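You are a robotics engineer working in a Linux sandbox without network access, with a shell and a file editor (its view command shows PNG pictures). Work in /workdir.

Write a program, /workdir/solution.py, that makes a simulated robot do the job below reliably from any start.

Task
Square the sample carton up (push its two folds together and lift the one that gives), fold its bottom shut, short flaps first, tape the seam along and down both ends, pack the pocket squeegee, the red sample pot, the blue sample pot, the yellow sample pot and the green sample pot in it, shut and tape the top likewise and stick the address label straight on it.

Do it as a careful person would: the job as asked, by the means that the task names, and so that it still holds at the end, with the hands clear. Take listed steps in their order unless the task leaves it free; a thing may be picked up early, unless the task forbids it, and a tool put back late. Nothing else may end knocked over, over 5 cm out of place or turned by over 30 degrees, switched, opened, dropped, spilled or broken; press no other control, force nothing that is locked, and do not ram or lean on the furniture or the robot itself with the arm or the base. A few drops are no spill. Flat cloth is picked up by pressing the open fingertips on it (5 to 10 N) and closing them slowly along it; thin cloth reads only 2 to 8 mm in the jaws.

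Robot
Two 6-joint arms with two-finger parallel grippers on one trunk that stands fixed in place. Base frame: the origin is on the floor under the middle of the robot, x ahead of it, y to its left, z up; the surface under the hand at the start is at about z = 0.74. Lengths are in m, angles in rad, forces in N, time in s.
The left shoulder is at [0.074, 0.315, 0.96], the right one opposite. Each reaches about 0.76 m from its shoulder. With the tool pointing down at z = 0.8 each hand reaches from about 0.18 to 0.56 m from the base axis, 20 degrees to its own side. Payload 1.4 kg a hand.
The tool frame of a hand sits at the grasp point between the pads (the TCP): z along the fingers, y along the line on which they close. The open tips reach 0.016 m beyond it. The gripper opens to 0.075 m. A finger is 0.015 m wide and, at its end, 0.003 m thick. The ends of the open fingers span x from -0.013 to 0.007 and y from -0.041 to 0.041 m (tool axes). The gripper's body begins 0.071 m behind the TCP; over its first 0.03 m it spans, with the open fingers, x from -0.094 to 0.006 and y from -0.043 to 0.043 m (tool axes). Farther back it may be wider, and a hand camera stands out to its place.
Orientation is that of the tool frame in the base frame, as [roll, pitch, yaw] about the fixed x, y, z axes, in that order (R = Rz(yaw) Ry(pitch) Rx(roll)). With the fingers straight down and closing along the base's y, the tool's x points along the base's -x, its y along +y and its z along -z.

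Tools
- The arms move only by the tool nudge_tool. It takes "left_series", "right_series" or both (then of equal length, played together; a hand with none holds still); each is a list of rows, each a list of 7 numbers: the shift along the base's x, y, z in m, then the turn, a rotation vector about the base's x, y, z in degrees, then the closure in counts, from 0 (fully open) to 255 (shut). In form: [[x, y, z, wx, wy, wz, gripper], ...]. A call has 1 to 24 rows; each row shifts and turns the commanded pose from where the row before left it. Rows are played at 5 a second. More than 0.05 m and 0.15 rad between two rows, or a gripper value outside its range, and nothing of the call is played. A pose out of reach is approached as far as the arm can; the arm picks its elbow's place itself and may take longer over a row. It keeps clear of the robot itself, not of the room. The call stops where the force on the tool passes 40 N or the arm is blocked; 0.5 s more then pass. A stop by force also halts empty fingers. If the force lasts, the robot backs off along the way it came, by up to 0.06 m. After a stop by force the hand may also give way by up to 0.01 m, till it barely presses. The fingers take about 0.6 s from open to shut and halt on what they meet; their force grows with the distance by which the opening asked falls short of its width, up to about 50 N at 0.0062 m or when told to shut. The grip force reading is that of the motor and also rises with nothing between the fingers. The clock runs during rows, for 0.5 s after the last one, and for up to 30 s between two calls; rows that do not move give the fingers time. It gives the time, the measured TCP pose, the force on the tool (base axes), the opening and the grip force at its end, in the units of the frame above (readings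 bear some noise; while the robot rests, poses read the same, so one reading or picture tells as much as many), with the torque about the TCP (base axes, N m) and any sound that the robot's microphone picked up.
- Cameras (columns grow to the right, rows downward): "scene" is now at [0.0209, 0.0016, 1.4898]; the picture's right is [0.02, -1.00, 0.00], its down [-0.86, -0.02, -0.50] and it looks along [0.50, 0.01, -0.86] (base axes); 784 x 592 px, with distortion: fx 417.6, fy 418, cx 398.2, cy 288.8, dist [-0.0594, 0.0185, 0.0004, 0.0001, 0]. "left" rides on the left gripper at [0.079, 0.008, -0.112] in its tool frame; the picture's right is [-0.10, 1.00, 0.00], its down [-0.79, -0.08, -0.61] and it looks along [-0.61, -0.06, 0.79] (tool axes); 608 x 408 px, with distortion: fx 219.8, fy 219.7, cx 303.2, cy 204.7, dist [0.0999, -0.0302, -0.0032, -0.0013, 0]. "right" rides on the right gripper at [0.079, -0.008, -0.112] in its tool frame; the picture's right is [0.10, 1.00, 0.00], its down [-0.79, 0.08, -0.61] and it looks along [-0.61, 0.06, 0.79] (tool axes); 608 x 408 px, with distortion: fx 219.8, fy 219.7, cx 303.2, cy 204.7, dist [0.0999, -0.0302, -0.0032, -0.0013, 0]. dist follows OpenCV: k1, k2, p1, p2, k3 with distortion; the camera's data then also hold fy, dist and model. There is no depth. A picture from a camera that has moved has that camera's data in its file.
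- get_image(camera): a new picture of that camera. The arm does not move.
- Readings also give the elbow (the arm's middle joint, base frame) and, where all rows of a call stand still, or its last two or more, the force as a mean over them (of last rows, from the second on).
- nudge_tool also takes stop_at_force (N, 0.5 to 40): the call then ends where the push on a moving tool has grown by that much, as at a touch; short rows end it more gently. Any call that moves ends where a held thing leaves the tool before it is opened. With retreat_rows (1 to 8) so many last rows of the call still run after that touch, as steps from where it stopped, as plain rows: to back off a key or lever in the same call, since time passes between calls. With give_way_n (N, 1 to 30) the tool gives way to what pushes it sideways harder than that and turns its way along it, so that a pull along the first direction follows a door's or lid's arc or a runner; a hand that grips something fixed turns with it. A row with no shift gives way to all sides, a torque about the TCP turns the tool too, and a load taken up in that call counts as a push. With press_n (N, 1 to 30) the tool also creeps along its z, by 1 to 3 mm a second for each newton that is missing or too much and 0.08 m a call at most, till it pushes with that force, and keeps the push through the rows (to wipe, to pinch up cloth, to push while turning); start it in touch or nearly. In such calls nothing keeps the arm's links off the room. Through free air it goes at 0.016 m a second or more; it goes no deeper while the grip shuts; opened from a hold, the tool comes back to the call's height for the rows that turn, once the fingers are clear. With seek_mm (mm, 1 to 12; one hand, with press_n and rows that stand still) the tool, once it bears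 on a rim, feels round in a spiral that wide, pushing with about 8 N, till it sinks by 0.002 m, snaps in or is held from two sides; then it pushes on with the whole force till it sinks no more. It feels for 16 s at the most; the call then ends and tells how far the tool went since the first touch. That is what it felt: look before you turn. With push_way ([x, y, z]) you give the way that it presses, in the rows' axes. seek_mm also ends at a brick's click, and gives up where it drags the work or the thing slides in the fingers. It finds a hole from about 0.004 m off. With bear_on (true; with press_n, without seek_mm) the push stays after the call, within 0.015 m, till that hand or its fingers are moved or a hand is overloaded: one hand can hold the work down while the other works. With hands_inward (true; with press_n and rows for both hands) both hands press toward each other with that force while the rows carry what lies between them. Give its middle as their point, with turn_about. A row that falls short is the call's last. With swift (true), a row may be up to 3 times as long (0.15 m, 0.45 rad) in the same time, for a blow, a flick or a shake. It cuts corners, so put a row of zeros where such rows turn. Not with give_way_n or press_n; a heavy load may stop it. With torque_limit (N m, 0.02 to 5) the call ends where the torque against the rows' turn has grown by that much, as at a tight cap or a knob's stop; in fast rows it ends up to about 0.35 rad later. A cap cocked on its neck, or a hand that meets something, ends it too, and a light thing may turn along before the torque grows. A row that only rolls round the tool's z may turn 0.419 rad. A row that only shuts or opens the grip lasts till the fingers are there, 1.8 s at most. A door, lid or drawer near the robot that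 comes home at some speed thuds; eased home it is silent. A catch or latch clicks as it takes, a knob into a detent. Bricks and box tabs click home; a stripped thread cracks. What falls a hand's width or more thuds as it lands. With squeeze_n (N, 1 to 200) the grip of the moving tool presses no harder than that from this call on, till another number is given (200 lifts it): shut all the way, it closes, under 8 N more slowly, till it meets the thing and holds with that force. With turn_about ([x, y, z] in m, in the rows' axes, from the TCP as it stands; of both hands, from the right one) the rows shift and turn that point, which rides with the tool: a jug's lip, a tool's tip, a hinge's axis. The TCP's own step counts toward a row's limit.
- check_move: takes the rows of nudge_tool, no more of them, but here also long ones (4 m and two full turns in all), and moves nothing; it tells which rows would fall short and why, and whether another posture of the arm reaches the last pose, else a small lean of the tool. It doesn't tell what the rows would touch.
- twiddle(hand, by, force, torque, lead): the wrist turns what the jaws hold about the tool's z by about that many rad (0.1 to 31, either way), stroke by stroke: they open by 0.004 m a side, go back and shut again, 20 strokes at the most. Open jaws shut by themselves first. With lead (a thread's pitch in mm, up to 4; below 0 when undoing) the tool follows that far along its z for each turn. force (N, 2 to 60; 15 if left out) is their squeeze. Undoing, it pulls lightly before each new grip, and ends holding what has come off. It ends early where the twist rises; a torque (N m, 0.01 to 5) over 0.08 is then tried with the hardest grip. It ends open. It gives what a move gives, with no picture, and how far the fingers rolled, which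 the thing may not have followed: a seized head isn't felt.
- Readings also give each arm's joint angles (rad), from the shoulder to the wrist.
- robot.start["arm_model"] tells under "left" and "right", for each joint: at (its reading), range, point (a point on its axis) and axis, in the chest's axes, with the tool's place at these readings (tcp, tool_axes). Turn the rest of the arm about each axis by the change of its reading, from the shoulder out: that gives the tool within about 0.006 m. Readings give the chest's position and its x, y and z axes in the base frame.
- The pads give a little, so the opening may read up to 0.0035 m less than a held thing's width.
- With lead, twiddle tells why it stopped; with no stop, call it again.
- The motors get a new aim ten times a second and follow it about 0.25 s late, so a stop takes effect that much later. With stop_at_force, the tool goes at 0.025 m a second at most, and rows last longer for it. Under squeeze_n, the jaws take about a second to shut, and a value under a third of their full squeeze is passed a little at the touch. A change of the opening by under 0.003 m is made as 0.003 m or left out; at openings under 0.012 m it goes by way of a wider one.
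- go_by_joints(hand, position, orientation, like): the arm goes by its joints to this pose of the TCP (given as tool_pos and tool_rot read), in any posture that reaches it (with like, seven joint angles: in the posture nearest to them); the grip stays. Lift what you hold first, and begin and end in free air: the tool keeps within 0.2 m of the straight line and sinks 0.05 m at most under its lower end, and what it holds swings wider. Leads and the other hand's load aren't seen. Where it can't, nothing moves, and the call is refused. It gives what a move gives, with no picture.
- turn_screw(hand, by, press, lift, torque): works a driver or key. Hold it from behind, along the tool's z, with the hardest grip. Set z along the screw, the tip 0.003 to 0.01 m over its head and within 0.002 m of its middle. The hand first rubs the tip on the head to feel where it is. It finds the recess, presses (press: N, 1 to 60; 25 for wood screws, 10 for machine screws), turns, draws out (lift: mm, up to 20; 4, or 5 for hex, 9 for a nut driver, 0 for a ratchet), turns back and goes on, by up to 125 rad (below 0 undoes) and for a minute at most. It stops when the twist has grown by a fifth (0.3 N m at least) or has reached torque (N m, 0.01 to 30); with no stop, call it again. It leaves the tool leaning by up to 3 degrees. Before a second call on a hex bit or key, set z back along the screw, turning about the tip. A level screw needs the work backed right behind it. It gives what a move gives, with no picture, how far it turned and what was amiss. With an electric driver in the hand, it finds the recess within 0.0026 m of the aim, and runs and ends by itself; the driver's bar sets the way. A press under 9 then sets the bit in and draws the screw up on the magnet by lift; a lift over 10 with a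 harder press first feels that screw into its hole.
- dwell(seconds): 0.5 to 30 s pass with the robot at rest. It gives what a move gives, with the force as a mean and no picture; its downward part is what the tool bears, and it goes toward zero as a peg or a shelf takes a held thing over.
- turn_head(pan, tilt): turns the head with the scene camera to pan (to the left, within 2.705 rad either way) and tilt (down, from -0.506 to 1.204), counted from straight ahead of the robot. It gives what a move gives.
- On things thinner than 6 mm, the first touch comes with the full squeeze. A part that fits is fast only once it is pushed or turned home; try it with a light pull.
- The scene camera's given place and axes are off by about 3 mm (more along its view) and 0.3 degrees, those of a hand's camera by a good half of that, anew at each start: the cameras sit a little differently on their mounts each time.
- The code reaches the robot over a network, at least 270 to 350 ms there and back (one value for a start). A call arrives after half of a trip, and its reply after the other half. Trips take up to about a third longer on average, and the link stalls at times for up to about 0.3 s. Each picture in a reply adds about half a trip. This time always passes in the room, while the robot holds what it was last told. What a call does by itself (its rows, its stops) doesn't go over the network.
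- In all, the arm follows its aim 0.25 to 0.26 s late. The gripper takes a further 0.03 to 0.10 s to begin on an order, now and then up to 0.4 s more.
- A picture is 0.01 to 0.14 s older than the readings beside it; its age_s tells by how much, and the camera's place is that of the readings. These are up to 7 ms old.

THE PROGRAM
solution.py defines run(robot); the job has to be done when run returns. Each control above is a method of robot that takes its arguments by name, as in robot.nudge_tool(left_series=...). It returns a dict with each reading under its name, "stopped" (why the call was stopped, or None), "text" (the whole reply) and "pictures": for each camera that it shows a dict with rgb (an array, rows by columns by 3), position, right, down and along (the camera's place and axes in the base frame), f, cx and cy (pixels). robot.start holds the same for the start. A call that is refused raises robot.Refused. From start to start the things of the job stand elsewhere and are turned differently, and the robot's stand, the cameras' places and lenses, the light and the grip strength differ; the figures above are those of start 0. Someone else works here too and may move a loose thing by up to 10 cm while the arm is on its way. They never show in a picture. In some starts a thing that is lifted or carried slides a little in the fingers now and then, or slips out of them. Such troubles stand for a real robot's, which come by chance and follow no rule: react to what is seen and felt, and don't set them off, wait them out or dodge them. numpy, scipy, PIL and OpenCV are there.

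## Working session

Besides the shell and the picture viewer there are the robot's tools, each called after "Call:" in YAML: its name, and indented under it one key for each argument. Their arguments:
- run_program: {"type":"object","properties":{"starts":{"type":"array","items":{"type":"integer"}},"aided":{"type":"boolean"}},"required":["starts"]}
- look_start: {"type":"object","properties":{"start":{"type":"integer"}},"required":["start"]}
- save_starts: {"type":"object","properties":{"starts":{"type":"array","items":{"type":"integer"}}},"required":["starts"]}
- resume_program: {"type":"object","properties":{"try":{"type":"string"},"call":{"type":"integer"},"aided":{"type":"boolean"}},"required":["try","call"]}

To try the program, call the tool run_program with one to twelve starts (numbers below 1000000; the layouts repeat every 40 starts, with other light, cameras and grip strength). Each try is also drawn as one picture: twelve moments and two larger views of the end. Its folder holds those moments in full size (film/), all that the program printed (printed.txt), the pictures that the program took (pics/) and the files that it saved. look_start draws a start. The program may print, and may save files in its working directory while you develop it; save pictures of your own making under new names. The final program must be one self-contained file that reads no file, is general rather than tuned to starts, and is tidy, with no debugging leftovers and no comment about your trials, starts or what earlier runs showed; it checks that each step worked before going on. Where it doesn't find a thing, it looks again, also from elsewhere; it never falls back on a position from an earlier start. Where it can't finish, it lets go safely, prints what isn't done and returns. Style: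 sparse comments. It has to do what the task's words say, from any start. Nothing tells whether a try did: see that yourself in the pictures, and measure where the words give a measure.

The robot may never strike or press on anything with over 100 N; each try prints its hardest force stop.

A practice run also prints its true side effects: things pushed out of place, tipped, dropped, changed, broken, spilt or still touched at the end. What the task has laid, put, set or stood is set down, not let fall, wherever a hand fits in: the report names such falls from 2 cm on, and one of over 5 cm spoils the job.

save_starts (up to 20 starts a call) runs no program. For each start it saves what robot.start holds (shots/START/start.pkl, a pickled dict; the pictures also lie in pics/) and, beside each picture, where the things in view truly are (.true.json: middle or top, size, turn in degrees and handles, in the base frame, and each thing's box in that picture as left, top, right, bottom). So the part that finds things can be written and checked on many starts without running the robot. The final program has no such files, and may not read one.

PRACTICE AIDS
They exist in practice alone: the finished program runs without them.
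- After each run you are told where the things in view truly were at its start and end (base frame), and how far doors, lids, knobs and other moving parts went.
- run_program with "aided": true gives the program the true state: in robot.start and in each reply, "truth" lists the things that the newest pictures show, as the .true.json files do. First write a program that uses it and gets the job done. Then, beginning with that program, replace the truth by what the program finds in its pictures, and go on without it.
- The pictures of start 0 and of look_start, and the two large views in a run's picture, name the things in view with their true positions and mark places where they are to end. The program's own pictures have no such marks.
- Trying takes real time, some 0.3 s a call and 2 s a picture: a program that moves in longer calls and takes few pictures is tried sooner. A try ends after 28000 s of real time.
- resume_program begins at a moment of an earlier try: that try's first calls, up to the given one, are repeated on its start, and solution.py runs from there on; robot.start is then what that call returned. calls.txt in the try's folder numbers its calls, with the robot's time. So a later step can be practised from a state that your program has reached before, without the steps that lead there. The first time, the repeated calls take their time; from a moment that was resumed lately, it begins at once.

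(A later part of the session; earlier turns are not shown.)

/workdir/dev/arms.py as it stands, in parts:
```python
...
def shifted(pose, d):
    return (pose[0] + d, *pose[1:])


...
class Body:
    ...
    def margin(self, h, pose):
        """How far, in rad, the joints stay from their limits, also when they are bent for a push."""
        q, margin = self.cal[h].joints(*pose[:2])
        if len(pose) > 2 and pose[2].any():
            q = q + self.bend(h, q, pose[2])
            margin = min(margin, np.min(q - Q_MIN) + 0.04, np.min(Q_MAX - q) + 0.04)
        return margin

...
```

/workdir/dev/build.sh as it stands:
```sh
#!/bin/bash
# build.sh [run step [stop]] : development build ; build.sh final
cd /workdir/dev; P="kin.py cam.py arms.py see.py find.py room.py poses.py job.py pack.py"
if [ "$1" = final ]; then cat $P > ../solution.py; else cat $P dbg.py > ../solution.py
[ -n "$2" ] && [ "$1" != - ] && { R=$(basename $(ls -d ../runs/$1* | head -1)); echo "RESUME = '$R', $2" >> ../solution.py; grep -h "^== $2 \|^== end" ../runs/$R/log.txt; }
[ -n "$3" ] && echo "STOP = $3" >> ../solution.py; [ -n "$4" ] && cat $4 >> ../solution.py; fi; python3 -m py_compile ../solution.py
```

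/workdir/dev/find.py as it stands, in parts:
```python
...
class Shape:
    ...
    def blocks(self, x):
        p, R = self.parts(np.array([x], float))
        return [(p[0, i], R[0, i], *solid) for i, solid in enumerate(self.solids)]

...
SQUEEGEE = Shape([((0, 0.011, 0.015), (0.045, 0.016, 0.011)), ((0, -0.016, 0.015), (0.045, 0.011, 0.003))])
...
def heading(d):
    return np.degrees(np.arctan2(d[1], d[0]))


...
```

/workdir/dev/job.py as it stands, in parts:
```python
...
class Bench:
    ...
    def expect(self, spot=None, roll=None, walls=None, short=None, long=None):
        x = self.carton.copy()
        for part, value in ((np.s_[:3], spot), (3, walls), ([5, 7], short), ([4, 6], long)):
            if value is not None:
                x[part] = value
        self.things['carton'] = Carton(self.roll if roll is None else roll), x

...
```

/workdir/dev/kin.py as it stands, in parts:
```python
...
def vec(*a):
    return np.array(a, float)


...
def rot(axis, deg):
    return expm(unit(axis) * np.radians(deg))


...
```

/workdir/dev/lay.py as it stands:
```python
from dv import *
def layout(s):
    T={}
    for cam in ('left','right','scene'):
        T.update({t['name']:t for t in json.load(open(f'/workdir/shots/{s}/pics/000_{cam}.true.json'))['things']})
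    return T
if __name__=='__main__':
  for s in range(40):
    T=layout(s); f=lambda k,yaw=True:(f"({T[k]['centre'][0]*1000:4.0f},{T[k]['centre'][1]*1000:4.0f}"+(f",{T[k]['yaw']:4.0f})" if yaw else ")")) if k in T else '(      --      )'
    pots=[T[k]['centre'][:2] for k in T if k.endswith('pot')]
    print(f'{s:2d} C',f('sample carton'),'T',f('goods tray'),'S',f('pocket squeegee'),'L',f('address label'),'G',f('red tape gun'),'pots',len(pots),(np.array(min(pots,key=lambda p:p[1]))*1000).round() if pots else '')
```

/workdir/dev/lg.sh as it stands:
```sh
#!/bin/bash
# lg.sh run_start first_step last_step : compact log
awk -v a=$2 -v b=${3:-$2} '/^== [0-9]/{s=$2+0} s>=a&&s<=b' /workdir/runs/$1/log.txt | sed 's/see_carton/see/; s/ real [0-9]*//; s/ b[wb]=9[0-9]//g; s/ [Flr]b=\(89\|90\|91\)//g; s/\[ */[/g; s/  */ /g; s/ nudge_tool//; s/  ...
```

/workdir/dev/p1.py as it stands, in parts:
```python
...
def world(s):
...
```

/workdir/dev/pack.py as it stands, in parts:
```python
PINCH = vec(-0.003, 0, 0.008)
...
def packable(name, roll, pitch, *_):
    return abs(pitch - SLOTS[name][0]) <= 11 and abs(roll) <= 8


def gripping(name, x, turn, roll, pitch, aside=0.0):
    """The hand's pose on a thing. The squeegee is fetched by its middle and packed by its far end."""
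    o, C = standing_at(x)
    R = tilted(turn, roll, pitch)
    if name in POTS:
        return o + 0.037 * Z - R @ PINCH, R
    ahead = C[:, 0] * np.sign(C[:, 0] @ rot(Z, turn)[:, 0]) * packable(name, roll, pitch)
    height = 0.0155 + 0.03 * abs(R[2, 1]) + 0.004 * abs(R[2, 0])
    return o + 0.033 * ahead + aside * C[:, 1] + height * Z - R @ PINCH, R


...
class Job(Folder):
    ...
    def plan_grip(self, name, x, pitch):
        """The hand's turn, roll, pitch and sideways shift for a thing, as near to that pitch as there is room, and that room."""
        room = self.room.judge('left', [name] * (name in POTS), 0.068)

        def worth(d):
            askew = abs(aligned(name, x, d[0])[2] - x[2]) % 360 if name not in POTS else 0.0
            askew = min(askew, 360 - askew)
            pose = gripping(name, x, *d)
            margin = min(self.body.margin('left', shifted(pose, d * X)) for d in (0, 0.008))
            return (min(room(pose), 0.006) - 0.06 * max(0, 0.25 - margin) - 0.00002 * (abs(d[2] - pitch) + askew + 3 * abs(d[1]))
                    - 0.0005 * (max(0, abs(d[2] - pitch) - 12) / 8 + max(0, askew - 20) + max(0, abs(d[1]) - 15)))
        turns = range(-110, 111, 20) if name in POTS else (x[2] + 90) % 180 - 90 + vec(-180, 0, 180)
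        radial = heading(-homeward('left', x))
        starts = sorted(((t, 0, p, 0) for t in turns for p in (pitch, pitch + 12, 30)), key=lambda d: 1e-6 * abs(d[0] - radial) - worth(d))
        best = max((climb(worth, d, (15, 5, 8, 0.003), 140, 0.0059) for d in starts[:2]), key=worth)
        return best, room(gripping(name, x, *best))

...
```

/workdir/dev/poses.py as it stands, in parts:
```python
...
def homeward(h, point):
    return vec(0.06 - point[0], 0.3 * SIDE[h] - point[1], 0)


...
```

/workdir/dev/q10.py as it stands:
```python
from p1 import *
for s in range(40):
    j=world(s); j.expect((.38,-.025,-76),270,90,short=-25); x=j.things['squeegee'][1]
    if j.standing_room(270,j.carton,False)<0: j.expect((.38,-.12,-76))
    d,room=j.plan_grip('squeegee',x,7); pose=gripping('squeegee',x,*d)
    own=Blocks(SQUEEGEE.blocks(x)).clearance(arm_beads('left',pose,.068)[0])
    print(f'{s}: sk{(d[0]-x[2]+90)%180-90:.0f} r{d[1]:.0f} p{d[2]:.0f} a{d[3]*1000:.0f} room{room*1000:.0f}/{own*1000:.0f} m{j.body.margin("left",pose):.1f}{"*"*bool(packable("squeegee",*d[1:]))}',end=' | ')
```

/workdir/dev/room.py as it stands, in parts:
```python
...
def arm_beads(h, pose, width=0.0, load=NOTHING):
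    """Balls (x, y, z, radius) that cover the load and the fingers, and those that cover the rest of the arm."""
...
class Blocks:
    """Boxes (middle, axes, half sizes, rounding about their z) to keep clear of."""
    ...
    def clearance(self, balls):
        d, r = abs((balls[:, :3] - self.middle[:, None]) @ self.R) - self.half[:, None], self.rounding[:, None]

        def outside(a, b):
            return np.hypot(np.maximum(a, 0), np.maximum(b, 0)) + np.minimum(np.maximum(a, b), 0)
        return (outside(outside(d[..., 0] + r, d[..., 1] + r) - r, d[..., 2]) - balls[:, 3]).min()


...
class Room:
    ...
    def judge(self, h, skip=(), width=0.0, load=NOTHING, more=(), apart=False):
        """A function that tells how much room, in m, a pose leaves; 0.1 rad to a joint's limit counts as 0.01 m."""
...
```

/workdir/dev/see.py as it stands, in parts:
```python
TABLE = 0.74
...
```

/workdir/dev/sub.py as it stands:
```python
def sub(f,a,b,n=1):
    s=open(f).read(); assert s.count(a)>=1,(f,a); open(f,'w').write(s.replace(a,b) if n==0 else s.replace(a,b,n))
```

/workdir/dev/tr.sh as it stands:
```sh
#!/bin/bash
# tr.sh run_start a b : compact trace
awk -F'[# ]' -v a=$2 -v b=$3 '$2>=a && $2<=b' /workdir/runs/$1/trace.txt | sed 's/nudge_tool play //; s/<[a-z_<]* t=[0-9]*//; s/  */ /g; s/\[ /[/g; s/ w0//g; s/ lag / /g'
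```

```bash
cd /workdir/dev; set -f; W=140 ./lg.sh 083_start97 8 8 | head -50
```

```text
== 8 pack the squeegee call 464 t=1044
 #478 see [384 -26 -77.5 88.0 0 -25 0 -27] 0.72 | T lt=-24 rt=-24 rw=88
 arranged [384 -26 -77.5] need 12 stand 25 clamp 29
 search squeegee [690 421 133.3] err [-0 -0 -0.7]
 grip squeegee [-25. 15. 37.] room 6
 search squeegee [699 423 133.7] err [0 1 -0.3]
 grip squeegee [-29. 15. 40.] room 7
 search squeegee [705 424 132.2] err [-1 1 -1.8]
 grip squeegee [-28. 15. 43.] room 8
 search squeegee [705 424 132.2] err [-1 1 -1.8]
 grip squeegee [-28. 15. 43.] room 8
 search squeegee [705 423 131.8] err [-1 1 -2.2]
 grip squeegee [-29. 15. 43.] room 8
 search squeegee [706 423 132.2] err [-1 1 -1.8]
 ** #530 TROUBLE the squeegee is not where it was seen hover<pick<pack<attempt
 #532 see [383 -26 -77.7 88.0 0 -25 0 -27] 0.74 | T rt=-24 rw=88
 arranged [383 -26 -77.7] need 12 stand 24 clamp 29
 search squeegee [706 423 132.2] err [-1 1 -1.8]
 grip squeegee [-28. 15. 43.] room 8
 search squeegee [707 422 131.3] err [-1 1 -1.7]
 grip squeegee [-31. 15. 44.] room 6
 search squeegee [707 422 131.4] err [-1 1 -1.6]
 grip squeegee [-31. 15. 44.] room 6
 search squeegee [710 422 131.8] err [-2 1 -1.2]
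 grip squeegee [-30. 15. 45.] room 8
 search squeegee [711 422 130.9] err [-1 2 -2.1]
 grip squeegee [-29. 15. 45.] room 9
 search squeegee [718 422 131.8] err [-1 1 -0.2]
 ** #584 TROUBLE the squeegee is not where it was seen hover<pick<pack<attempt
 #586 see [383 -26 -77.7 88.0 0 -25 0 -27] 0.76 | T lt=-24 rt=-24 rw=88
 arranged [383 -26 -77.7] need 12 stand 24 clamp 29
 search squeegee [718 422 131.2] err [-1 1 -0.8]
 grip squeegee [-27. 16. 46.] room 6
 search squeegee [718 422 130.4] err [-1 1 -1.6]
 grip squeegee [-28. 16. 46.] room 6
 search squeegee [718 422 131.0] err [-1 1 -1.0]
 grip squeegee [-27. 16. 46.] room 6
 search squeegee [718 421 131.3] err [-1 0 -0.7]
 grip squeegee [-27. 16. 46.] room 6
 search squeegee [718 422 131.0] err [-1 1 -1.0]
 grip squeegee [-27. 16. 46.] room 6
 search squeegee [718 422 131.3] err [-1 1 -0.7]
 ** #638 TROUBLE the squeegee is not where it was seen hover<pick<pack<attempt
 #640 see [383 -26 -77.8 88.0 0 -25 0 -27] 0.75 | T rt=-24 rw=88
 arranged [383 -26 -77.8] need 12 stand 24 clamp 29
 search squeegee [718 422 131.2] err [-1 1 -0.8]
 grip squeegee [-28. 16. 47.] room 6
 search squeegee [718 421 131.2] err [-1 0 -0.8]
 grip squeegee [-27. 15. 47.] room 6
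 search squeegee [718 421 131.2] err [-1 1 -0.8]
```

```bash
cd /workdir/dev; cat sub.py; python3 - <<'E'
from sub import sub
sub('pack.py','''def gripping(name, x, turn, roll, pitch, aside=0.0):
    """The hand's pose on a thing. The squeegee is fetched by its middle and packed by its far end."""''','''def gripping(name, x, turn, roll, pitch, aside=0.0):
    """The hand's pose on a thing. The squeegee is packed by its far end, and fetched by its near half."""''')
sub('pack.py','''    ahead = C[:, 0] * np.sign(C[:, 0] @ rot(Z, turn)[:, 0]) * packable(name, roll, pitch)
    height = 0.0155 + 0.03 * abs(R[2, 1]) + 0.004 * abs(R[2, 0])
    return o + 0.033 * ahead + aside * C[:, 1] + height * Z - R @ PINCH, R
''','''    along = (0.033 if packable(name, roll, pitch) else -0.025 * abs(R[2, 0])) * np.sign(C[:, 0] @ rot(Z, turn)[:, 0])
    return o + C @ vec(along, aside, 0.0155 + 0.03 * abs(R[2, 1]) + 0.004 * abs(R[2, 0])) - R @ PINCH, R
''')
sub('pack.py','''- 0.0005 * (max(0, abs(d[2] - pitch) - 12) / 8 + max(0, askew - 20) + max(0, abs(d[1]) - 15)))''','''- 0.0005 * (max(0, abs(d[2] - pitch) - 12) / 8 + max(0, askew - 20) + max(0, abs(d[1]) - 15) + 2 * (not packable(name, *d[1:]))))''')
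E
./build.sh - 0 99; ./r q10.py
```

```text
def sub(f,a,b,n=1):
    s=open(f).read(); assert s.count(a)>=1,(f,a); open(f,'w').write(s.replace(a,b) if n==0 else s.replace(a,b,n))
0: sk-4 r-3 p16 a1 room5/5 m0.8* | 1: sk-4 r-3 p16 a1 room5/5 m1.2* | 2: sk0 r0 p12 a0 room6/7 m0.4* | 3: sk0 r0 p10 a0 room7/7 m0.5* | 4: sk-4 r-3 p16 a1 room5/5 m0.7* | 5: sk3 r5 p41 a-5 room1/1 m0.4 | 6: sk0 r0 p10 a0 room6/7 m0.3* | 7: sk-4 r-3 p16 a1 room5/5 m0.9* | 8: sk0 r0 p14 a-0 room6/7 m0.4* | 9: sk0 r0 p10 a0 room6/7 m0.3* | 10: sk2 r-2 p29 a1 room6/6 m0.4 | 11: sk0 r0 p10 a0 room6/7 m0.9* | 12: sk-4 r-3 p16 a1 room5/5 m1.1* | 13: sk-2 r-5 p0 a2 room5/5 m0.3* | 14: sk-1 r-3 p6 a2 room5/5 m1.0* | 15: sk0 r0 p10 a0 room6/7 m1.0* | 16: sk-1 r1 p9 a-0 room6/7 m0.3* | 17: sk1 r10 p57 a-5 room-1/-1 m0.4 | 18: sk19 r15 p46 a-7 room-6/-6 m0.4 | 19: sk-4 r-3 p16 a1 room5/5 m0.9* | 20: sk-4 r-3 p16 a1 room5/5 m1.0* | 21: sk-4 r-3 p16 a1 room5/5 m0.8* | 22: sk0 r0 p14 a0 room7/7 m0.4* | 23: sk0 r-8 p11 a1 room7/7 m0.5 | 24: sk0 r0 p10 a0 room6/7 m1.1* | 25: sk-4 r-3 p16 a1 room5/5 m0.9* | 26: sk-0 r-8 p13 a1 room6/6 m0.4 | 27: sk-4 r-3 p16 a1 room5/5 m1.1* | 28: sk-4 r-3 p16 a1 room5/5 m0.9* | 29: sk0 r0 p10 a0 room6/7 m0.5* | 30: sk0 r0 p7 a0 room6/7 m0.7* | 31: sk0 r0 p7 a0 room6/7 m0.8* | 32: sk0 r0 p7 a0 room6/7 m0.9* | 33: sk0 r0 p7 a0 room6/7 m1.0* | 34: sk0 r0 p7 a0 room6/7 m0.8* | 35: sk0 r0 p7 a0 room6/7 m0.8* | 36: sk1 r1 p7 a-0 room6/7 m0.6* | 37: sk-2 r-4 p17 a-0 room6/6 m0.3* | 38: sk0 r0 p10 a0 room6/7 m0.7* | 39: sk-4 r-3 p16 a1 room5/5 m1.0* | 
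```

```bash
cd /workdir/runs; for d in *_start{17,18,57,58,5,45,85,10,50,90}; do [ -f $d/log.txt ] && grep -q "grip squeegee" $d/log.txt && { echo -n "$d: "; grep -m1 "search squeegee" $d/log.txt | cut -c1-40 | tr '\n' ' '; grep "grip squeegee" $d/log.txt | head -4 | sed 's/  grip squeegee//; s/  */ /g' | tr '\n' ';'; grep -c "^== 9" $d/log.txt; }; done; cd ../dev; set -f; W=140 ./lg.sh 083_start98 8 8 | head -9; ./tr.sh 083_start97 479 490
```

```text
070_start57:   search squeegee [690 417 133.3] err [0  [-30. 4. 50.] room 2; [-31. 4. 49.] room 6; [-19. 0. 7.] room 50;1
067_start5:   search squeegee [672 376 129.1] err [-  [-55. 11. 26.] room 6; [-50. 7. 39.] room 7; [-11. 0. 7.] room 13;1
068_start5:   search squeegee [648 386 127.9] err [-  [-58. 12. 31.] room 6; [-9. 0. 7.] room 17;1
071_start50:   search squeegee [633 425 162.0] err [-  [-18. 12. 32.] room 6; [36. 12. 24.] room 6; [37. 11. 24.] room 6; [38. 11. 25.] room 6;0
083_start90:   search squeegee [635 425 160.3] err [-  [-17. 12. 24.] room 6; [-4. 0. 7.] room 46;1
== 8 pack the squeegee call 441 t=990
 #455 see [381 -24 -78.1 88.5 0 -25 0 -26] 0.83 | T lt=-26 rt=-21
 arranged [381 -24 -78.1] need 15 stand 25 clamp 29
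 search squeegee [679 255 98.7] err [-2 1 1.7]
 grip squeegee [-62. 16. 35.] room 6
 search squeegee [688 251 96.7] err [-2 0 1.7]
 grip squeegee [-63. 16. 40.] room 6
 search squeegee [694 251 93.5] err [-3 0 -1.5]
 grip squeegee [-63. 18. 41.] room 6
#479 turn_head look look 
#481 hover 
#482 hover | l [685 424 854] [2 2 1] 0d F [6 2 0] w68 
#484 descend | l [689 427 794] [3 1 5] 1d F [-4 -1 2] w68 
#485 descend | l [689 428 794] [3 1 4] 1d F [-1 0 2] w68 
#486 descend | l [689 428 793] [4 1 4] 1d F [-5 0 2] w68 
#487 hover | l [696 429 792] [11 2 24] 3d F [-12 -4 7] w68 
#488 rise | l [687 427 846] [2 0 -7] 0d F [-8 -2 -2] w68 
#489 park 
```

```bash
cd /workdir/dev; cat > q11.py <<'E'
from p1 import *
for s in (5,10,17,18,23,26):
    j=world(s); j.expect((.38,-.025,-76),270,90,short=-25); x=j.things['squeegee'][1]
    print(s,x.round(3), 'radial',round(heading(-homeward('left',x))))
    room=j.room.judge('left',['squeegee'],.068); B=SQUEEGEE.blocks(x)
    t0=(x[2]+90)%180-90; res=[]
    for sk,r,p,a in product((0,10,20,30),(0,8,15,22),(20,30,40,50),(-.003,0,.004,.008,.012)):
        pose=gripping('squeegee',x,t0+sk,r,p,a); m=j.body.margin('left',shifted(pose,.008*X))
        if m<.15: continue
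        f=arm_beads('left',pose,.068)[0]
        res.append((sk,r,p,a*1e3,*(1e3*v for v in (Blocks(B[:1]).clearance(f),Blocks(B[1:]).clearance(f),room(pose),(f[:,2]-f[:,3]).min()-TABLE)),m*100))
    res=np.array(res); k=np.argsort(-np.minimum(np.minimum(res[:,4],res[:,5]+4),res[:,6]))[:5]
    print(res[k].round().astype(int))
E
./r q11.py
```

```text
5 [  0.65    0.386 128.   ] radial 8
[[30 15 30 12  7  5  7  5 82]
 [20 15 20  8  7  6  6  5 27]
 [10 15 20  4  7  7  5  5 25]
 [20 15 20 12 11  6  4  5 32]
 [10 15 20  8 11  6  3  5 30]]
10 [  0.637   0.424 161.   ] radial 12
[[30 15 30 12  7  5  7  5 61]
 [ 0  0 30  0  7  7  5  6 34]
 [10  0 30  0  4  5  5  6 45]
 [10 15 20  4  7  7  4  5 15]
 [30 15 30  8  3  5  8  5 59]]
17 [  0.69    0.421 134.   ] radial 11
[[30 22 30 12  6 13  3  5 31]
 [30 22 30  8  2 13  5  5 26]
 [30  0 40  4  0 -4  0  6 18]
 [20 22 30  4  2 13  0  5 29]
 [30  8 40  4  0 -2 -1  5 40]]
18 [ 0.681  0.255 97.   ] radial -4
[[30 15 30 12  7  5  6  5 34]
 [30 15 30  8  3  5  7  5 28]
 [30 22 30 12  6 13  3  5 66]
 [30 22 30  8  2 13  5  5 60]
 [20 22 20  8  6 13  2  5 26]]
23 [ 0.588  0.219 53.   ] radial -9
[[ 0  0 20  4 11  3  7  6 31]
 [ 0  8 40  4 11  2  8  5 36]
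 [ 0  8 50  4 11  2  7  6 58]
 [10  0 50  4  8  1  6  6 52]
 [10  0 40  4  8  1  7  6 47]]
26 [  0.562   0.124 -15.   ] radial -19
[[  0   0  20   4  11   3   8   6  75]
 [  0   8  30   4  11   2   8   5 117]
 [  0   8  20   4  11   2   8   6  69]
 [  0  22  30   0  10   3   6   5 110]
 [  0   8  40   4  11   2   8   5 126]]
```

```bash
cd /workdir/runs; for d in 07*_start* 08*_start*; do [ -f $d/log.txt ] && grep -q "grip squeegee" $d/log.txt && { echo -n "${d/_start/_}:"; grep "grip squeegee" $d/log.txt | head -1 | sed 's/  grip squeegee//; s/  */ /g; s/\.//g; s/room //' | tr '\n' ';'; }; done
```

```text
070_43: [8 2 9] 6;070_44: [-54 8 3] 5;070_49: [256 1 7] 6;070_51: [-29 2 7] 6;070_53: [-89 1 25] 6;070_54: [57 7 4] 5;070_57: [-30 4 50] 2;071_40: [-18 -5 19] -12;071_47: [-28 8 3] 5;071_49: [258 4 7] 6;071_50: [-18 12 32] 6;071_55: [16 9 11] 4;071_60: [62 7 4] 5;071_61: [-24 9 4] 5;071_63: [-121 9 0] 6;076_64: [39 5 8] 6;076_66: [-15 9 22] 2;076_67: [68 6 6] 5;076_68: [-15 8 2] 5;076_69: [56 1 7] 3;076_70: [72 9 8] 5;076_71: [32 15 6] 3;076_72: [-18 2 7] 6;076_74: [22 0 7] 6;076_75: [60 12 2] 5;076_76: [51 9 8] 5;080_40: [-25 8 7] 5;080_55: [15 10 7] 5;080_59: [-11 8 4] 6;080_64: [39 15 2] 4;080_73: [-53 0 7] 6;080_75: [59 13 4] 5;080_77: [85 -4 7] 4;080_78: [84 10 10] 4;080_79: [26 0 7] 9;083_88: [ 5 -6 19] 6;083_89: [258 0 7] 6;083_90: [-17 12 24] 6;083_92: [47 -8 2] 6;083_93: [-86 4 18] 5;083_94: [59 8 5] 6;083_96: [-257 8 8] 4;083_97: [-25 15 37] 6;083_98: [-62 16 35] 6;
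```

```bash
cd /workdir/dev; python3 - <<'E'
from sub import sub
sub('pack.py','''            return (min(room(pose), 0.006) - 0.06 * max(0, 0.25 - margin) - 0.00002 * (abs(d[2] - pitch) + askew + 3 * abs(d[1]))
                    - 0.0005 * (max(0, abs(d[2] - pitch) - 12) / 8 + max(0, askew - 20) + max(0, abs(d[1]) - 15) + 2 * (not packable(name, *d[1:]))))
''','''            excess = max(0, abs(d[2] - pitch) - 12) / 8 + max(0, askew - 30) + max(0, abs(d[1]) - 15) + 3 * (not packable(name, *d[1:]))
            return min(room(pose), 0.006) - 0.06 * max(0, 0.25 - margin) - 0.00005 * (abs(d[2] - pitch) + askew + abs(d[1])) - 0.0005 * excess
''')
sub('pack.py','''        starts = sorted(((t, 0, p, 0) for t in turns for p in (pitch, pitch + 12, 30)), key=lambda d: 1e-6 * abs(d[0] - radial) - worth(d))
''','''        kinds = (0, 0, pitch, 0), (0, 0, pitch + 12, 0), (0, 0, 30, 0), (30, 15, 30, 0.012), (-30, -15, 30, 0.012)
        starts = sorted((vec(turn, 0, 0, 0) + kind for turn in turns for kind in kinds), key=lambda d: 1e-6 * abs(d[0] - radial) - worth(d))
''')
sub('pack.py',"for d in starts[:2]), key=worth)","for d in starts[:3]), key=worth)")
E
./build.sh - 0 99; time ./r q10.py
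```

```text
0: sk-1 r-0 p7 a2 room5/5 m0.5* | 1: sk-0 r-3 p6 a2 room5/5 m0.9* | 2: sk0 r0 p8 a0 room6/7 m0.4* | 3: sk0 r0 p8 a0 room6/7 m0.4* | 4: sk1 r-2 p8 a2 room5/5 m0.6* | 5: sk14 r15 p20 a9 room6/6 m0.4 | 6: sk0 r0 p8 a0 room6/7 m0.4* | 7: sk-0 r-3 p6 a2 room5/5 m0.8* | 8: sk0 r-0 p13 a1 room6/6 m0.4* | 9: sk-0 r1 p7 a1 room6/6 m0.4* | 10: sk-0 r-2 p30 a1 room6/6 m0.4 | 11: sk0 r1 p7 a1 room6/7 m1.0* | 12: sk-0 r-3 p6 a2 room5/5 m0.9* | 13: sk0 r-4 p3 a2 room5/5 m0.3* | 14: sk-0 r-3 p6 a2 room5/5 m1.0* | 15: sk0 r0 p8 a0 room6/7 m0.9* | 16: sk-0 r2 p7 a0 room6/7 m0.3* | 17: sk31 r14 p33 a9 room4/5 m0.4 | 18: sk28 r16 p28 a11 room6/6 m0.4 | 19: sk-0 r-3 p6 a2 room5/5 m1.0* | 20: sk-0 r-3 p6 a2 room5/5 m0.8* | 21: sk1 r4 p9 a2 room5/5 m0.6* | 22: sk0 r0 p14 a0 room7/7 m0.4* | 23: sk0 r-8 p10 a2 room6/6 m0.5 | 24: sk0 r0 p8 a0 room6/7 m1.0* | 25: sk0 r-3 p5 a2 room5/5 m0.6* | 26: sk-0 r-8 p13 a1 room6/6 m0.4 | 27: sk-0 r-3 p6 a2 room5/5 m0.9* | 28: sk0 r-3 p5 a2 room5/5 m0.6* | 29: sk0 r0 p8 a0 room6/7 m0.4* | 30: sk0 r0 p7 a0 room6/7 m0.7* | 31: sk0 r0 p7 a0 room6/7 m0.8* | 32: sk0 r0 p7 a0 room6/7 m0.9* | 33: sk0 r0 p7 a0 room6/7 m1.0* | 34: sk0 r0 p7 a0 room6/7 m0.8* | 35: sk0 r0 p7 a0 room6/7 m0.8* | 36: sk0 r0 p8 a0 room6/7 m0.7* | 37: sk0 r-4 p16 a-0 room6/6 m0.3* | 38: sk0 r0 p8 a0 room6/7 m0.7* | 39: sk-0 r-3 p6 a2 room5/5 m0.7* | 
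real	0m9.317s
user	0m9.099s
sys	0m0.072s
```

```bash
cd /workdir/dev; ./build.sh 083_start98 8 13
```

```text
== 8 pack the squeegee call 441 t=990 real 1126
```

Call:
resume_program:
  try: "083_start98"
  call: 441
  aided: true

```text
start 98: the program ran to its end; ended at 1391 s after 215 calls; force stops 0; side effects: none; picture: runs/091_start98/film.png
truly, at the start (base frame, m): sample carton middle [0.478, -0.077, 0.742], turned -103.0 degrees; pocket squeegee middle [0.681, 0.254, 0.755], turned 97.0 degrees; sample carton inside top [0.435, -0.067, 0.818], turned -103.0 degrees; red sample pot middle [0.606, 0.206, 0.765], turned 82.0 degrees; blue sample pot middle [0.599, 0.291, 0.765], turned 91.0 degrees; yellow sample pot middle [0.521, 0.199, 0.765], turned 100.0 degrees; green sample pot middle [0.515, 0.285, 0.765], turned 109.0 degrees; address label middle [0.579, -0.381, 0.815], turned -92.0 degrees; sample carton back bottom flap middle [0.357, -0.202, 0.751], turned to 0.0 degrees (shut 90.0, open 0.0); sample carton front bottom flap middle [0.392, -0.057, 0.742], turned to 0.0 degrees (shut 90.0, open 0.0); sample carton left bottom flap middle [0.402, -0.028, 0.748], turned to 0.0 degrees (shut 90.0, open 0.0); sample carton back wall middle [0.443, -0.223, 0.751], turned to 178.0 degrees (shut 90.0, open 0.0); sample carton left wall middle [0.485, -0.048, 0.748], turned to 2.0 degrees (shut 90.0, open 0.0); goods tray middle [0.603, 0.249, 0.746], turned 94.0 degrees; sample carton back top flap middle [0.53, -0.244, 0.751], turned to 0.0 degrees (shut 90.0, open 0.0); sample carton front top flap middle [0.565, -0.098, 0.742], turned to 0.0 degrees (shut 90.0, open 0.0)
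truly, at the end (base frame, m): sample carton middle [0.461, -0.003, 0.792], turned -77.0 degrees; pocket squeegee middle [0.369, 0.029, 0.758], turned 121.0 degrees; red sample pot middle [0.427, -0.019, 0.766], turned -41.0 degrees; yellow sample pot middle [0.446, -0.085, 0.768], turned 42.0 degrees; green sample pot middle [0.377, -0.098, 0.768], turned 35.0 degrees; address label middle [0.579, -0.381, 0.815], turned -92.0 degrees; red tape gun middle [0.491, -0.567, 0.769], turned 25.0 degrees; label feeder middle [0.605, -0.382, 0.777], turned -92.0 degrees; sample carton right top flap middle [0.414, -0.139, 0.875], turned to -20.8 degrees (shut 90.0, open 0.0); sample carton left top flap middle [0.358, 0.097, 0.874], turned to -24.6 degrees (shut 90.0, open 0.0)
truly, parts that move: sample carton back bottom flap turns from 90 (shut) to 0 (open) degrees: 0 at the start, 0 to 90.4 on the way, 90.2 at the end; sample carton front bottom flap turns from 90 (shut) to 0 (open) degrees: 0 at the start, -0.5 to 90.4 on the way, 90.2 at the end; sample carton left bottom flap turns from 90 (shut) to 0 (open) degrees: 0 at the start, 0 to 150.5 on the way, 89.9 at the end; sample carton back wall turns from 90 (shut) to 0 (open) degrees: 178 at the start, 45 to 178 on the way, 91.6 at the end; sample carton left wall turns from 90 (shut) to 0 (open) degrees: 2 at the start, 2 to 135 on the way, 88.4 at the end; sample carton back top flap turns from 90 (shut) to 0 (open) degrees: 0 at the start, -0.7 to 0.7 on the way, 0.6 at the end; sample carton front top flap turns from 90 (shut) to 0 (open) degrees: 0 at the start, -0.4 to 1.8 on the way, 0.5 at the end; sample carton left top flap turns from 90 (shut) to 0 (open) degrees: 0 at the start, -47.1 to 0 on the way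, -24.6 at the end
```

```bash
cd /workdir/dev; set -f; W=170 ./lg.sh 091_start98 8 12 | grep -v "see \|arranged"; ./build.sh 083_start97 8 13
```

```text
== 8 pack the squeegee call 442 t=990
 search squeegee [663 252 -78.5] err [-18 -2 -175.5]
 grip squeegee [-58. 12. 34. 0.] room -3
 #469 hover squeegee [661 250 -81.7] err [-21 -4 -178.7] 0.77
 search squeegee [391 298 176.7] err [-3 -1 0.7]
 grip squeegee [-3. 0. 7. 0.] room 7
 #488 hover squeegee [389 300 175.1] err [-5 1 -0.9] 0.9
 #494 still_there 0.80
 put_in True {'s': '[-17 -1 757.0 3.0 189]'}
== 9 pack the red pot call 509 t=1122
 search red [604 206 0.0] err [-3 -0 -0.0]
 grip red [54. -11. 11. -0.] room 16
 #520 hover red [604 211 0.0] err [-3 5 -0.0] 0.99
 search red [388 285 0.0] err [-4 -2 -0.0]
 grip red [-10. 0. 6. 0.] room 59
 #539 hover red [385 288 0.0] err [-7 1 -0.0] 1.0
 #544 still_there 0.87
 put_in True {'s': '[-54 -7 758.0 0.0 194]', 'r': '[6 44 766.0 5.0 0]'}
== 10 pack the blue pot call 560 t=1215
 search blue [598 291 0.0] err [-3 0 -0.0]
 grip blue [5. 0. 17. -0.] room 15
 #571 hover blue [597 295 0.0] err [-4 4 -0.0] 0.98
 #576 still_there 0.86
 put_in True {'s': '[-53 -2 758.0 0.0 199]', 'r': '[7 44 766.0 5.0 0]', 'b': '[9 -38 766.0 4.0 0]'}
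== 11 pack the yellow pot call 590 t=1272
 search yellow [509 200 0.0] err [-14 1 -0.0]
 grip yellow [-10. 0. 42. 0.] room 14
 #606 hover yellow [517 200 0.0] err [-6 1 -0.0] 0.87
 put_in True {'s': '[-53 -3 758.0 0.0 198]', 'r': '[6 43 766.0 4.0 0]', 'b': '[8 -39 766.0 4.0 0]', 'y': '[75 46 768.0 0.0 0]'}
== 12 pack the green pot call 626 t=1338
 search green [513 284 0.0] err [-3 -1 -0.0]
 grip green [-10. 0. 42. 0.] room 13
 #635 hover green [511 286 0.0] err [-5 1 -0.0] 0.92
 #640 still_there 0.87
 put_in True {'s': '[-53 -4 758.0 0.0 198]', 'r': '[6 42 766.0 4.0 0]', 'b': '[8 -40 766.0 4.0 0]', 'y': '[75 46 768.0 0.0 0]', 'g': '[72 -25 768.0 0.0 0]'}
== end call 656 t=1391
== 8 pack the squeegee call 464 t=1044 real 1195
```

Call:
resume_program:
  try: "083_start97"
  call: 464
  aided: true

```text
start 97: the program ran to its end; ended at 1541 s after 271 calls; force stops 0; side effects: none; picture: runs/092_start97/film.png
truly, at the start (base frame, m): sample carton middle [0.484, 0.081, 0.742], turned -108.0 degrees; pocket squeegee middle [0.69, 0.421, 0.755], turned 134.0 degrees; sample carton inside top [0.441, 0.094, 0.818], turned -108.0 degrees; red sample pot middle [0.658, 0.337, 0.765], turned 119.0 degrees; blue sample pot middle [0.602, 0.402, 0.765], turned 128.0 degrees; yellow sample pot middle [0.593, 0.281, 0.765], turned 137.0 degrees; green sample pot middle [0.537, 0.347, 0.765], turned 146.0 degrees; address label middle [0.634, -0.3, 0.815], turned -90.0 degrees; sample carton back bottom flap middle [0.353, -0.035, 0.751], turned to 0.0 degrees (shut 90.0, open 0.0); sample carton back wall middle [0.438, -0.062, 0.751], turned to 178.0 degrees (shut 90.0, open 0.0); sample carton front bottom flap middle [0.399, 0.108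, 0.742], turned to 0.0 degrees (shut 90.0, open 0.0); sample carton left bottom flap middle [0.412, 0.135, 0.748], turned to 0.0 degrees (shut 90.0, open 0.0); sample carton left wall middle [0.493, 0.109, 0.748], turned to 2.0 degrees (shut 90.0, open 0.0); sample carton back top flap middle [0.523, -0.089, 0.751], turned to 0.0 degrees (shut 90.0, open 0.0); sample carton front top flap middle [0.568, 0.054, 0.742], turned to 0.0 degrees (shut 90.0, open 0.0); sample carton left top flap middle [0.574, 0.084, 0.748], turned to 0.0 degrees (shut 90.0, open 0.0)
truly, at the end (base frame, m): sample carton middle [0.46, -0.004, 0.792], turned -78.0 degrees; pocket squeegee middle [0.366, 0.027, 0.758], turned 123.0 degrees; red sample pot middle [0.427, -0.022, 0.766], turned 25.0 degrees; yellow sample pot middle [0.448, -0.085, 0.768], turned 84.0 degrees; green sample pot middle [0.377, -0.097, 0.768], turned 50.0 degrees; address label middle [0.634, -0.3, 0.815], turned -90.0 degrees; red tape gun middle [0.496, -0.473, 0.769], turned 28.0 degrees; sample carton right top flap middle [0.411, -0.142, 0.874], turned to -22.7 degrees (shut 90.0, open 0.0); sample carton left top flap middle [0.36, 0.097, 0.874], turned to -24.0 degrees (shut 90.0, open 0.0)
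truly, parts that move: sample carton back bottom flap turns from 90 (shut) to 0 (open) degrees: 0 at the start, 0 to 90.4 on the way, 90.1 at the end; sample carton back wall turns from 90 (shut) to 0 (open) degrees: 178 at the start, 45 to 178 on the way, 92.3 at the end; sample carton front bottom flap turns from 90 (shut) to 0 (open) degrees: 0 at the start, -1.2 to 90.4 on the way, 90.1 at the end; sample carton left bottom flap turns from 90 (shut) to 0 (open) degrees: 0 at the start, 0 to 150.9 on the way, 89.8 at the end; sample carton left wall turns from 90 (shut) to 0 (open) degrees: 2 at the start, 2 to 135 on the way, 87.7 at the end; sample carton back top flap turns from 90 (shut) to 0 (open) degrees: 0 at the start, -1.2 to 2.5 on the way, 0.5 at the end; sample carton front top flap turns from 90 (shut) to 0 (open) degrees: 0 at the start, -0.8 to 4.4 on the way, 0.4 at the end; sample carton left top flap turns from 90 (shut) to 0 (open) degrees: 0 at the start, -49.7 to 0 on the way, -24 at the end
```

```bash
cd /workdir/dev; set -f; W=150 ./lg.sh 092_start97 8 12 | grep -v "see \|arranged\|still_there"; set +f; ls ../runs/091_start98/v | head -12 | tr '\n' ' '; sed -n 215,310p find.py
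```

```text
== 8 pack the squeegee call 465 t=1044
 search squeegee [690 420 133.3] err [0 -1 -0.7]
 grip squeegee [-17. 16. 31. 0.] room 6
 #490 hover squeegee [693 426 133.6] err [3 5 -0.4] 0.9
 search squeegee [397 309 175.7] err [-2 1 -0.3]
 grip squeegee [-4. 0. 7. 0.] room 7
 #509 hover squeegee [396 311 174.8] err [-3 3 -1.2] 0.96
 put_in True {'s': '[-13 -5 758.0 0.0 191]'}
== 9 pack the red pot call 529 t=1168
 search red [662 343 0.0] err [-2 2 -0.0]
 grip red [52. -15. 25. 0.] room 13
 search red [679 345 0.0] err [-1 1 -0.0]
 grip red [42. -15. 30. 0.] room 17
 search red [682 346 0.0] err [-8 -1 -0.0]
 grip red [-26. 12. 33. 0.] room 15
 search red [700 348 0.0] err [-1 1 -0.0]
 grip red [25. -9. 39. 0.] room 16
 #571 hover red [702 353 0.0] err [1 6 -0.0] 1.0
 search red [395 287 0.0] err [-3 -0 -0.0]
 grip red [-10. 0. 6. 0.] room 58
 #590 hover red [395 289 0.0] err [-3 2 -0.0] 1.0
 put_in True {'s': '[-51 -13 758.0 0.0 201]', 'r': '[10 39 766.0 5.0 0]'}
== 10 pack the blue pot call 611 t=1317
 search blue [617 405 0.0] err [-2 0 -0.0]
 grip blue [10. 0. 22. -0.] room 15
 #621 hover blue [619 409 0.0] err [0 4 -0.0] 0.98
 search blue [393 284 0.0] err [-2 -1 -0.0]
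 grip blue [-10. 0. 6. 0.] room 59
 #640 hover blue [393 287 0.0] err [-2 2 -0.0] 1.0
 put_in True {'s': '[-51 -11 758.0 0.0 202]', 'r': '[11 39 766.0 5.0 0]', 'b': '[19 -40 767.0 5.0 0]'}
== 11 pack the yellow pot call 661 t=1408
 search yellow [614 285 0.0] err [-1 1 -0.0]
 grip yellow [-10. 0. 42. 0.] room 16
 #670 hover yellow [616 286 0.0] err [1 2 -0.0] 1.0
 put_in True {'s': '[-50 -12 758.0 0.0 201]', 'r': '[10 38 766.0 5.0 0]', 'b': '[18 -42 767.0 5.0 0]', 'y': '[74 39 768.0 0.0 0]'}
== 12 pack the green pot call 690 t=1462
 search green [556 347 0.0] err [-1 1 -0.0]
 grip green [10. 0. 42. 0.] room 14
 #700 hover green [558 351 0.0] err [1 5 -0.0] 0.97
 #702 ['stopped in row 3 (left hand): the held thing left the tool; the commanded pose is now the measured one']
 ** #702 TROUBLE an arm was stopped play<move<rise<pick<pack<attempt
 search green [546 347 0.0] err [-1 1 -0.0]
 grip green [10. 0. 42. 0.] room 13
 #716 hover green [548 351 0.0] err [1 5 -0.0] 0.98
 put_in True {'s': '[-50 -12 758.0 0.0 201]', 'r': '[11 37 766.0 5.0 0]', 'b': '[18 -42 767.0 5.0 0]', 'y': '[77 45 768.0 0.0 0]', 'g': '[74 -27 768.0
== end call 735 t=1540
0442_scene.pkl 0445_scene.pkl 0456_scene.pkl 0458_scene.pkl 0460_scene.pkl 0463_left.pkl 0482_scene.pkl 0485_left.pkl 0494_scene.pkl 0508_scene.pkl 0511_scene.pkl 0514_left.pkl     grid = np.stack(np.meshgrid(np.arange(0.1, 0.9, cell), np.arange(-0.85, 0.7, cell), [z], indexing='ij'), -1)[:, :, 0]
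    slopes(view, 1.3)
    colour = view.sample(grid, cv2.GaussianBlur(view.rgb, (0, 0), 0.8) * view.free[..., None] / 255)
    colour *= ((grid - view.p) @ view.R[:, 2] > 0.45 * np.linalg.norm(grid - view.p, axis=-1))[..., None]
    return (grid, *cv2.split(cv2.cvtColor(colour, cv2.COLOR_RGB2HSV)))


def patches(grid, mask, least):
    """The points of each connected patch of at least that many cells, the largest first."""
    count, label, stats, _ = cv2.connectedComponentsWithStats(cv2.morphologyEx(mask.astype(np.uint8), cv2.MORPH_OPEN, np.ones((3, 3))))
    return [grid[label == i][:, :2] for i in np.argsort(-stats[:, 4]) if i and stats[i, 4] >= least]


def near_hue(hue, middle, within):
    return abs((hue - middle + 180) % 360 - 180) < within


def heading(d):
    return np.degrees(np.arctan2(d[1], d[0]))


def long_way(points):
    return np.linalg.eigh(np.cov(points.T))[1][:, 1]


def surest(fits, least):
    x, share = max(fits, key=lambda f: f[1], default=(None, 0))
    return x if share > least else None


def colour_at(view, points):
    """Hue, saturation and value at a list of points."""
    return cv2.cvtColor(view.sample(points[None]) / np.float32(255), cv2.COLOR_RGB2HSV)[0].T


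def find_pot(view, colour, avoid=lambda p: False):
    """Fits a pot to each patch of its colour, be that the lid or, where glare bleaches the lid, the side."""
    def coloured(x):
        o, towards = vec(x[0], x[1], TABLE), heading(view.p[:2] - x[:2])
        lid = [o + rot(Z, turn) @ vec(r, 0, 0.046) for r in (0.009, 0.02) for turn in range(0, 360, 45)]
        side = [o + rot(Z, towards + turn) @ vec(0.027, 0, z) for z in (0.03, 0.036) for turn in (-45, -15, 15, 45)]
        hue, sat, _ = colour_at(view, np.array(lid + side))
        own, foreign = near_hue(hue, middle, within) & (sat > 0.2), ~near_hue(hue, middle, within + 4) & (sat > 0.25)
        return min(1.0, 0.5 + 2 * own.mean()) * (1 - 0.7 * foreign.mean())
    grid, hue, sat, val = top_view(view, TABLE + 0.046)
    (middle, within), fits = POTS[colour], []
    tinted = near_hue(hue, middle, within) & (val > 0.2) & (grid[..., 1] > -0.22)
    for patch in (patch for level in (0.42, 0.25, 0.13) for patch in patches(grid, tinted & (sat > level), 50)):
        if np.ptp(patch @ long_way(patch)) < 0.11 and not avoid(patch.mean(0)) and surest(fits, 0.9) is None:
            ahead = unit(patch.mean(0) - view.p[:2])
            for beyond, span in ((0, 0.034), (0.004, 0.008), (0.016, 0.008), (0.034, 0.012)):
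                x, share = fit(view, POT, (*patch.mean(0) + beyond * ahead, 0), (span, span, 0), count=600)
                fits.append((x, share * coloured(x)))
    return fits


def find_squeegee(view, pots=(), avoid=lambda p: False):
    """Looks for the yellow blade; where glare bleaches it, for the outline."""
    grid, hue, sat, val = top_view(view, TABLE + 0.018)
    yellow, others = near_hue(hue, 47, 16) & (val > 0.25), [b for x in pots for b in POT.blocks(x)]

    def strips(*masks):
        for patch in (patch for mask in masks for patch in patches(grid, mask & (grid[..., 1] > -0.22), 200)):
            d = long_way(patch)
            length, width = np.ptp(patch @ d), np.ptp(patch @ vec(-d[1], d[0]))
            if 0.06 < length < 0.11 and width < 0.7 * length:
                yield from ((*patch.mean(0) + 0.011 * s * vec(-d[1], d[0]), heading(s * d)) for s in (-1, 1))

    def judged(guess):
        x, share = fit(view, SQUEEGEE, guess, (0.016, 0.016, 9), others, 500)
        share -= 0.2 * any(np.linalg.norm((x - pot)[:2]) < 0.04 for pot in pots)
        tops = (c + np.outer(np.linspace(-0.03, 0.03, 7), R[:, 0]) + half[2] * Z for c, R, half, _ in SQUEEGEE.blocks(x))
        wood, blade = (colour_at(view, top).mean(1) for top in tops)
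        if blade[1] > wood[1] + 0.08 and wood[2] > 0.7 * blade[2] and near_hue(wood[0], 40, 22) and near_hue(blade[0], 48, 19):
            return x, share
        return x, (share - 0.24) * (min(wood[2], blade[2]) > 0.93)
    beside_pots = [(*np.mean(pots, 0)[:2] - 0.12 * rot(Z, turn)[:2, 1], turn) for turn in range(0, 360, 12) if pots]
    blades = strips(*(yellow & (sat > level) for level in (0.36, 0.5, 0.62, 0.72)))
    fits = []
    for guesses in (blades, strips(yellow & (sat > 0.1) & (val > 0.93), val > 0.97), beside_pots):
        if surest(fits, 0.8) is None:
            fits += [judged(guess) for guess in guesses if not avoid(guess[:2])]
    return fits


def find_label(view):
    grid, hue, sat, val = top_view(view, TABLE + 0.075)
    ground = cv2.morphologyEx(val, cv2.MORPH_OPEN, np.ones((61, 61)))
    mask = cv2.morphologyEx(((sat < 0.2) & (val > 1.7 * ground + 0.1)).astype(np.uint8), cv2.MORPH_CLOSE, np.ones((7, 7)))
    fits = []
    for patch in patches(grid, mask * (grid[..., 1] < -0.2), 1100):
        middle, size, turn = cv2.minAreaRect(patch.astype(np.float32))
        if 0.055 < min(size) < 0.11 and 0.08 < max(size) < 0.15:
            fits.append(fit(view, FEEDER, (*middle, (turn + 90 * (size[0] > size[1])) % 180 - 180), (0.012, 0.012, 6), count=500))
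    return fits
```

```bash
cd /workdir/dev; ./tr.sh 092_start97 532 572 | grep -v "park\|look\|views" | cut -c1-100; cat dv.py | head -60; grep -n "def settle" -A22 arms.py;  grep -n "def correct" -A16 arms.py
```

```text
#532 hover 
#533 hover | l [660 341 865] [3 2 -2] 1d F [12 0 0] w68 
#535 descend | l [668 343 814] [8 0 10] 2d F [9 0 4] w68 
#536 descend | l [667 344 814] [8 1 10] 2d F [6 0 3] w68 
#537 descend | l [667 345 814] [7 2 10] 2d F [7 0 5] w68 
#538 hover | l [679 346 814] [19 3 31] 5d F [10 0 6] w68 
#539 rise | l [660 344 861] [0 0 -7] 1d F [13 0 0] w68 
#542 hover 
#543 hover | l [674 342 866] [1 1 -1] 1d F [-14 0 -1] w68 
#545 descend | l [684 346 814] [8 0 11] 2d F [8 0 4] w68 
#546 descend | l [683 346 814] [8 0 11] 2d F [4 1 4] w68 
#547 descend | l [682 346 813] [7 0 9] 2d F [-12 0 3] w68 
#548 hover | l [688 350 812] [12 3 30] 4d F [3 -1 9] w68 
#549 rise | l [675 348 859] [0 1 -8] 1d F [4 -1 -1] w68 
#553 hover | l [333 302 997] [3 2 -3] 1d F [-1 0 -1] w68 
#554 hover | l [678 351 867] [3 3 0] 0d F [-13 -2 -1] w68 
#556 descend | l [693 356 813] [8 2 10] 1d F [8 1 2] w68 
#557 descend | l [693 355 813] [8 1 9] 2d F [3 0 1] w68 
#558 descend | l [693 355 813] [9 0 10] 2d F [11 2 2] w68 
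#559 hover | l [705 356 811] [20 1 29] 5d F [0 0 6] w68 
#560 rise | l [687 357 856] [2 3 -10] 1d F [-11 0 -1] w68 
#563 hover 
#564 hover | l [696 344 866] [3 -1 0] 1d F [7 0 0] w68 
#566 descend | l [698 348 806] [3 -3 3] 0d F [-5 0 2] w68 
#567 descend | l [698 354 802] [3 3 -1] 1d F [-8 -1 1] w68 
#568 descend | l [693 352 799] [-2 1 -4] 1d F [-4 0 0] w68 
#569 hover | l [698 352 788] [2 2 7] 1d F [6 0 2] w68 
#570 hover | l [694 352 777] [-1 2 -4] 0d F [12 1 -1] w68 
#571 hover | l [694 350 778] [-2 0 -4] 0d F [-4 0 0] w68 
#572 pick | l [695 350 779] [-1 0 -2] 0d F [2 0 0] w56 
import os, pickle, json, sys, glob, time
for _f in ('kin','cam','arms','see','find','room','poses','job','pack'): exec(open(f'/workdir/dev/{_f}.py').read())
np.set_printoptions(precision=4,suppress=True,linewidth=160)
def load(path):
    pic,last,truth=pickle.load(open(path,'rb'))
    return View(pic),last,{t['name']:t for t in (truth or [])}
def lv(run,n):
    f=glob.glob(f'/workdir/runs/{run}*/v/{n:04d}_*.pkl')[0]
    v=View.__new__(View); v.__dict__.update(pickle.load(open(f,'rb'))); v.free,v.slopes,v.backdrop=None,{},None; return v
def start_view(s,cam='scene'):
    d=pickle.load(open(f'/workdir/shots/{s}/start.pkl','rb')); v=View(d['pictures'][cam]); v.name=cam; v.given=v.p,v.R
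    v.hands={h:(np.array(d[h+'_tool_pos']),Rotation.from_euler('xyz',d[h+'_tool_rot']).as_matrix(),d[h+'_gripper_width']) for h in SIDE}
    v.truth={t['name']:t for t in json.load(open(f'/workdir/shots/{s}/pics/000_{cam}.true.json'))['things']}
    return v
def ortho(v,o,ex,ey,ur,vr,res=0.0005,grid=0.01,gain=1.0):
    us=np.arange(ur[0],ur[1]-1e-9,res); vs=np.arange(vr[1],vr[0]+1e-9,-res)
    P=o+us[None,:,None]*ex+vs[:,None,None]*ey
    px=v.project(P).astype(np.float32)
    im=cv2.remap(v.rgb,px[...,0],px[...,1],cv2.INTER_CUBIC)[...,::-1]
    im=(255*(im/255.)**(1/gain)).astype(np.uint8).copy()
    if grid:
        for u in np.arange(np.ceil(ur[0]/grid)*grid,ur[1],grid):
            for w in np.arange(np.ceil(vr[0]/grid)*grid,vr[1],grid):
                c=(int(round((u-ur[0])/res)),int(round((vr[1]-w)/res)))
                big=abs(u/grid/5-round(u/grid/5))<.01 and abs(w/grid/5-round(w/grid/5))<.01
                cv2.circle(im,c,2 if big else 1 if grid/res>25 else 0,(255,255,0),-1)
                if big: cv2.putText(im,f'{u*1000:.0f},{w*1000:.0f}',(c[0]+3,c[1]-3),0,0.33,(255,255,0),1,cv2.LINE_AA)
    return im
def sheet(name,ims,cols):
    H=max(a.shape[0] for a in ims);W=max(a.shape[1] for a in ims)
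    ims=[cv2.copyMakeBorder(a,0,H-a.shape[0],0,W-a.shape[1],0) for a in ims]
    while len(ims)%cols: ims.append(np.zeros_like(ims[0]))
    cv2.imwrite('/workdir/pics/'+name+'.png',np.vstack([np.hstack(ims[i:i+cols]) for i in range(0,len(ims),cols)]))
197:    def settle(self, *hands, tries=2, within=0.0015):
198-        """Trims the command until the readings meet the goal; for hands that touch nothing."""
199-        for _ in range(tries):
200-            off = {}
201-            for h in hands:
202-                (p, R), (p1, R1) = self.aim(h), self.pose(h)
203-                if np.linalg.norm(p - p1) > within or np.linalg.norm(logm(R @ R1.T)) > 10 * within:
204-                    error = self.cal[h].joints(p, R)[0] - self.cal[h].joints(p1, R1)[0]
205-                    self.trim[h] = self.trim[h] + np.clip(error, -0.5 / self.STIFFNESS - 0.01, 0.5 / self.STIFFNESS + 0.01)
206-                    off[h] = self.goal[h]
207-            if not off:
208-                return
209-            self.move(**off)
210-
211-    def correct(self, h, limit, yielding):
212-        """Bends the joints further by what they lag; a yielding hand may lag along its push."""
213-        (p, R, push), now = self.goal[h], self.pose(h)
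214-        if yielding and np.linalg.norm(push[:3]) > 0.1:
215-            n = unit(push[:3])
216-            lever = np.cross(push[:3], push[3:]) / (push[:3] @ push[:3])
217-            p = p + n * (n @ (now[0] + now[1] @ R.T @ lever - p - lever))
218-        q = self.cal[h].joints(p, R)[0]
219-        trim = self.trim[h] + 0.8 * (q - self.cal[h].joints(*now)[0])
211:    def correct(self, h, limit, yielding):
212-        """Bends the joints further by what they lag; a yielding hand may lag along its push."""
213-        (p, R, push), now = self.goal[h], self.pose(h)
214-        if yielding and np.linalg.norm(push[:3]) > 0.1:
215-            n = unit(push[:3])
216-            lever = np.cross(push[:3], push[3:]) / (push[:3] @ push[:3])
217-            p = p + n * (n @ (now[0] + now[1] @ R.T @ lever - p - lever))
218-        q = self.cal[h].joints(p, R)[0]
219-        trim = self.trim[h] + 0.8 * (q - self.cal[h].joints(*now)[0])
220-        self.trim[h] = trim * min(1.0, limit / (np.linalg.norm(self.extra(h, trim)) + 1e-9))
221-
222-    def extra(self, h, trim=None):
223-        """The force at the TCP that a trim of the joints amounts to."""
224-        p, _, points, axes = chain(h, self.cal[h].joints(*self.aim(h))[0])
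225-        weight = 1 / np.sqrt(self.STIFFNESS)
226-        torque = self.STIFFNESS * (self.trim[h] if trim is None else trim)
227-        return np.linalg.lstsq(np.cross(axes, p - points) * weight[:, None], torque * weight, rcond=None)[0]
```

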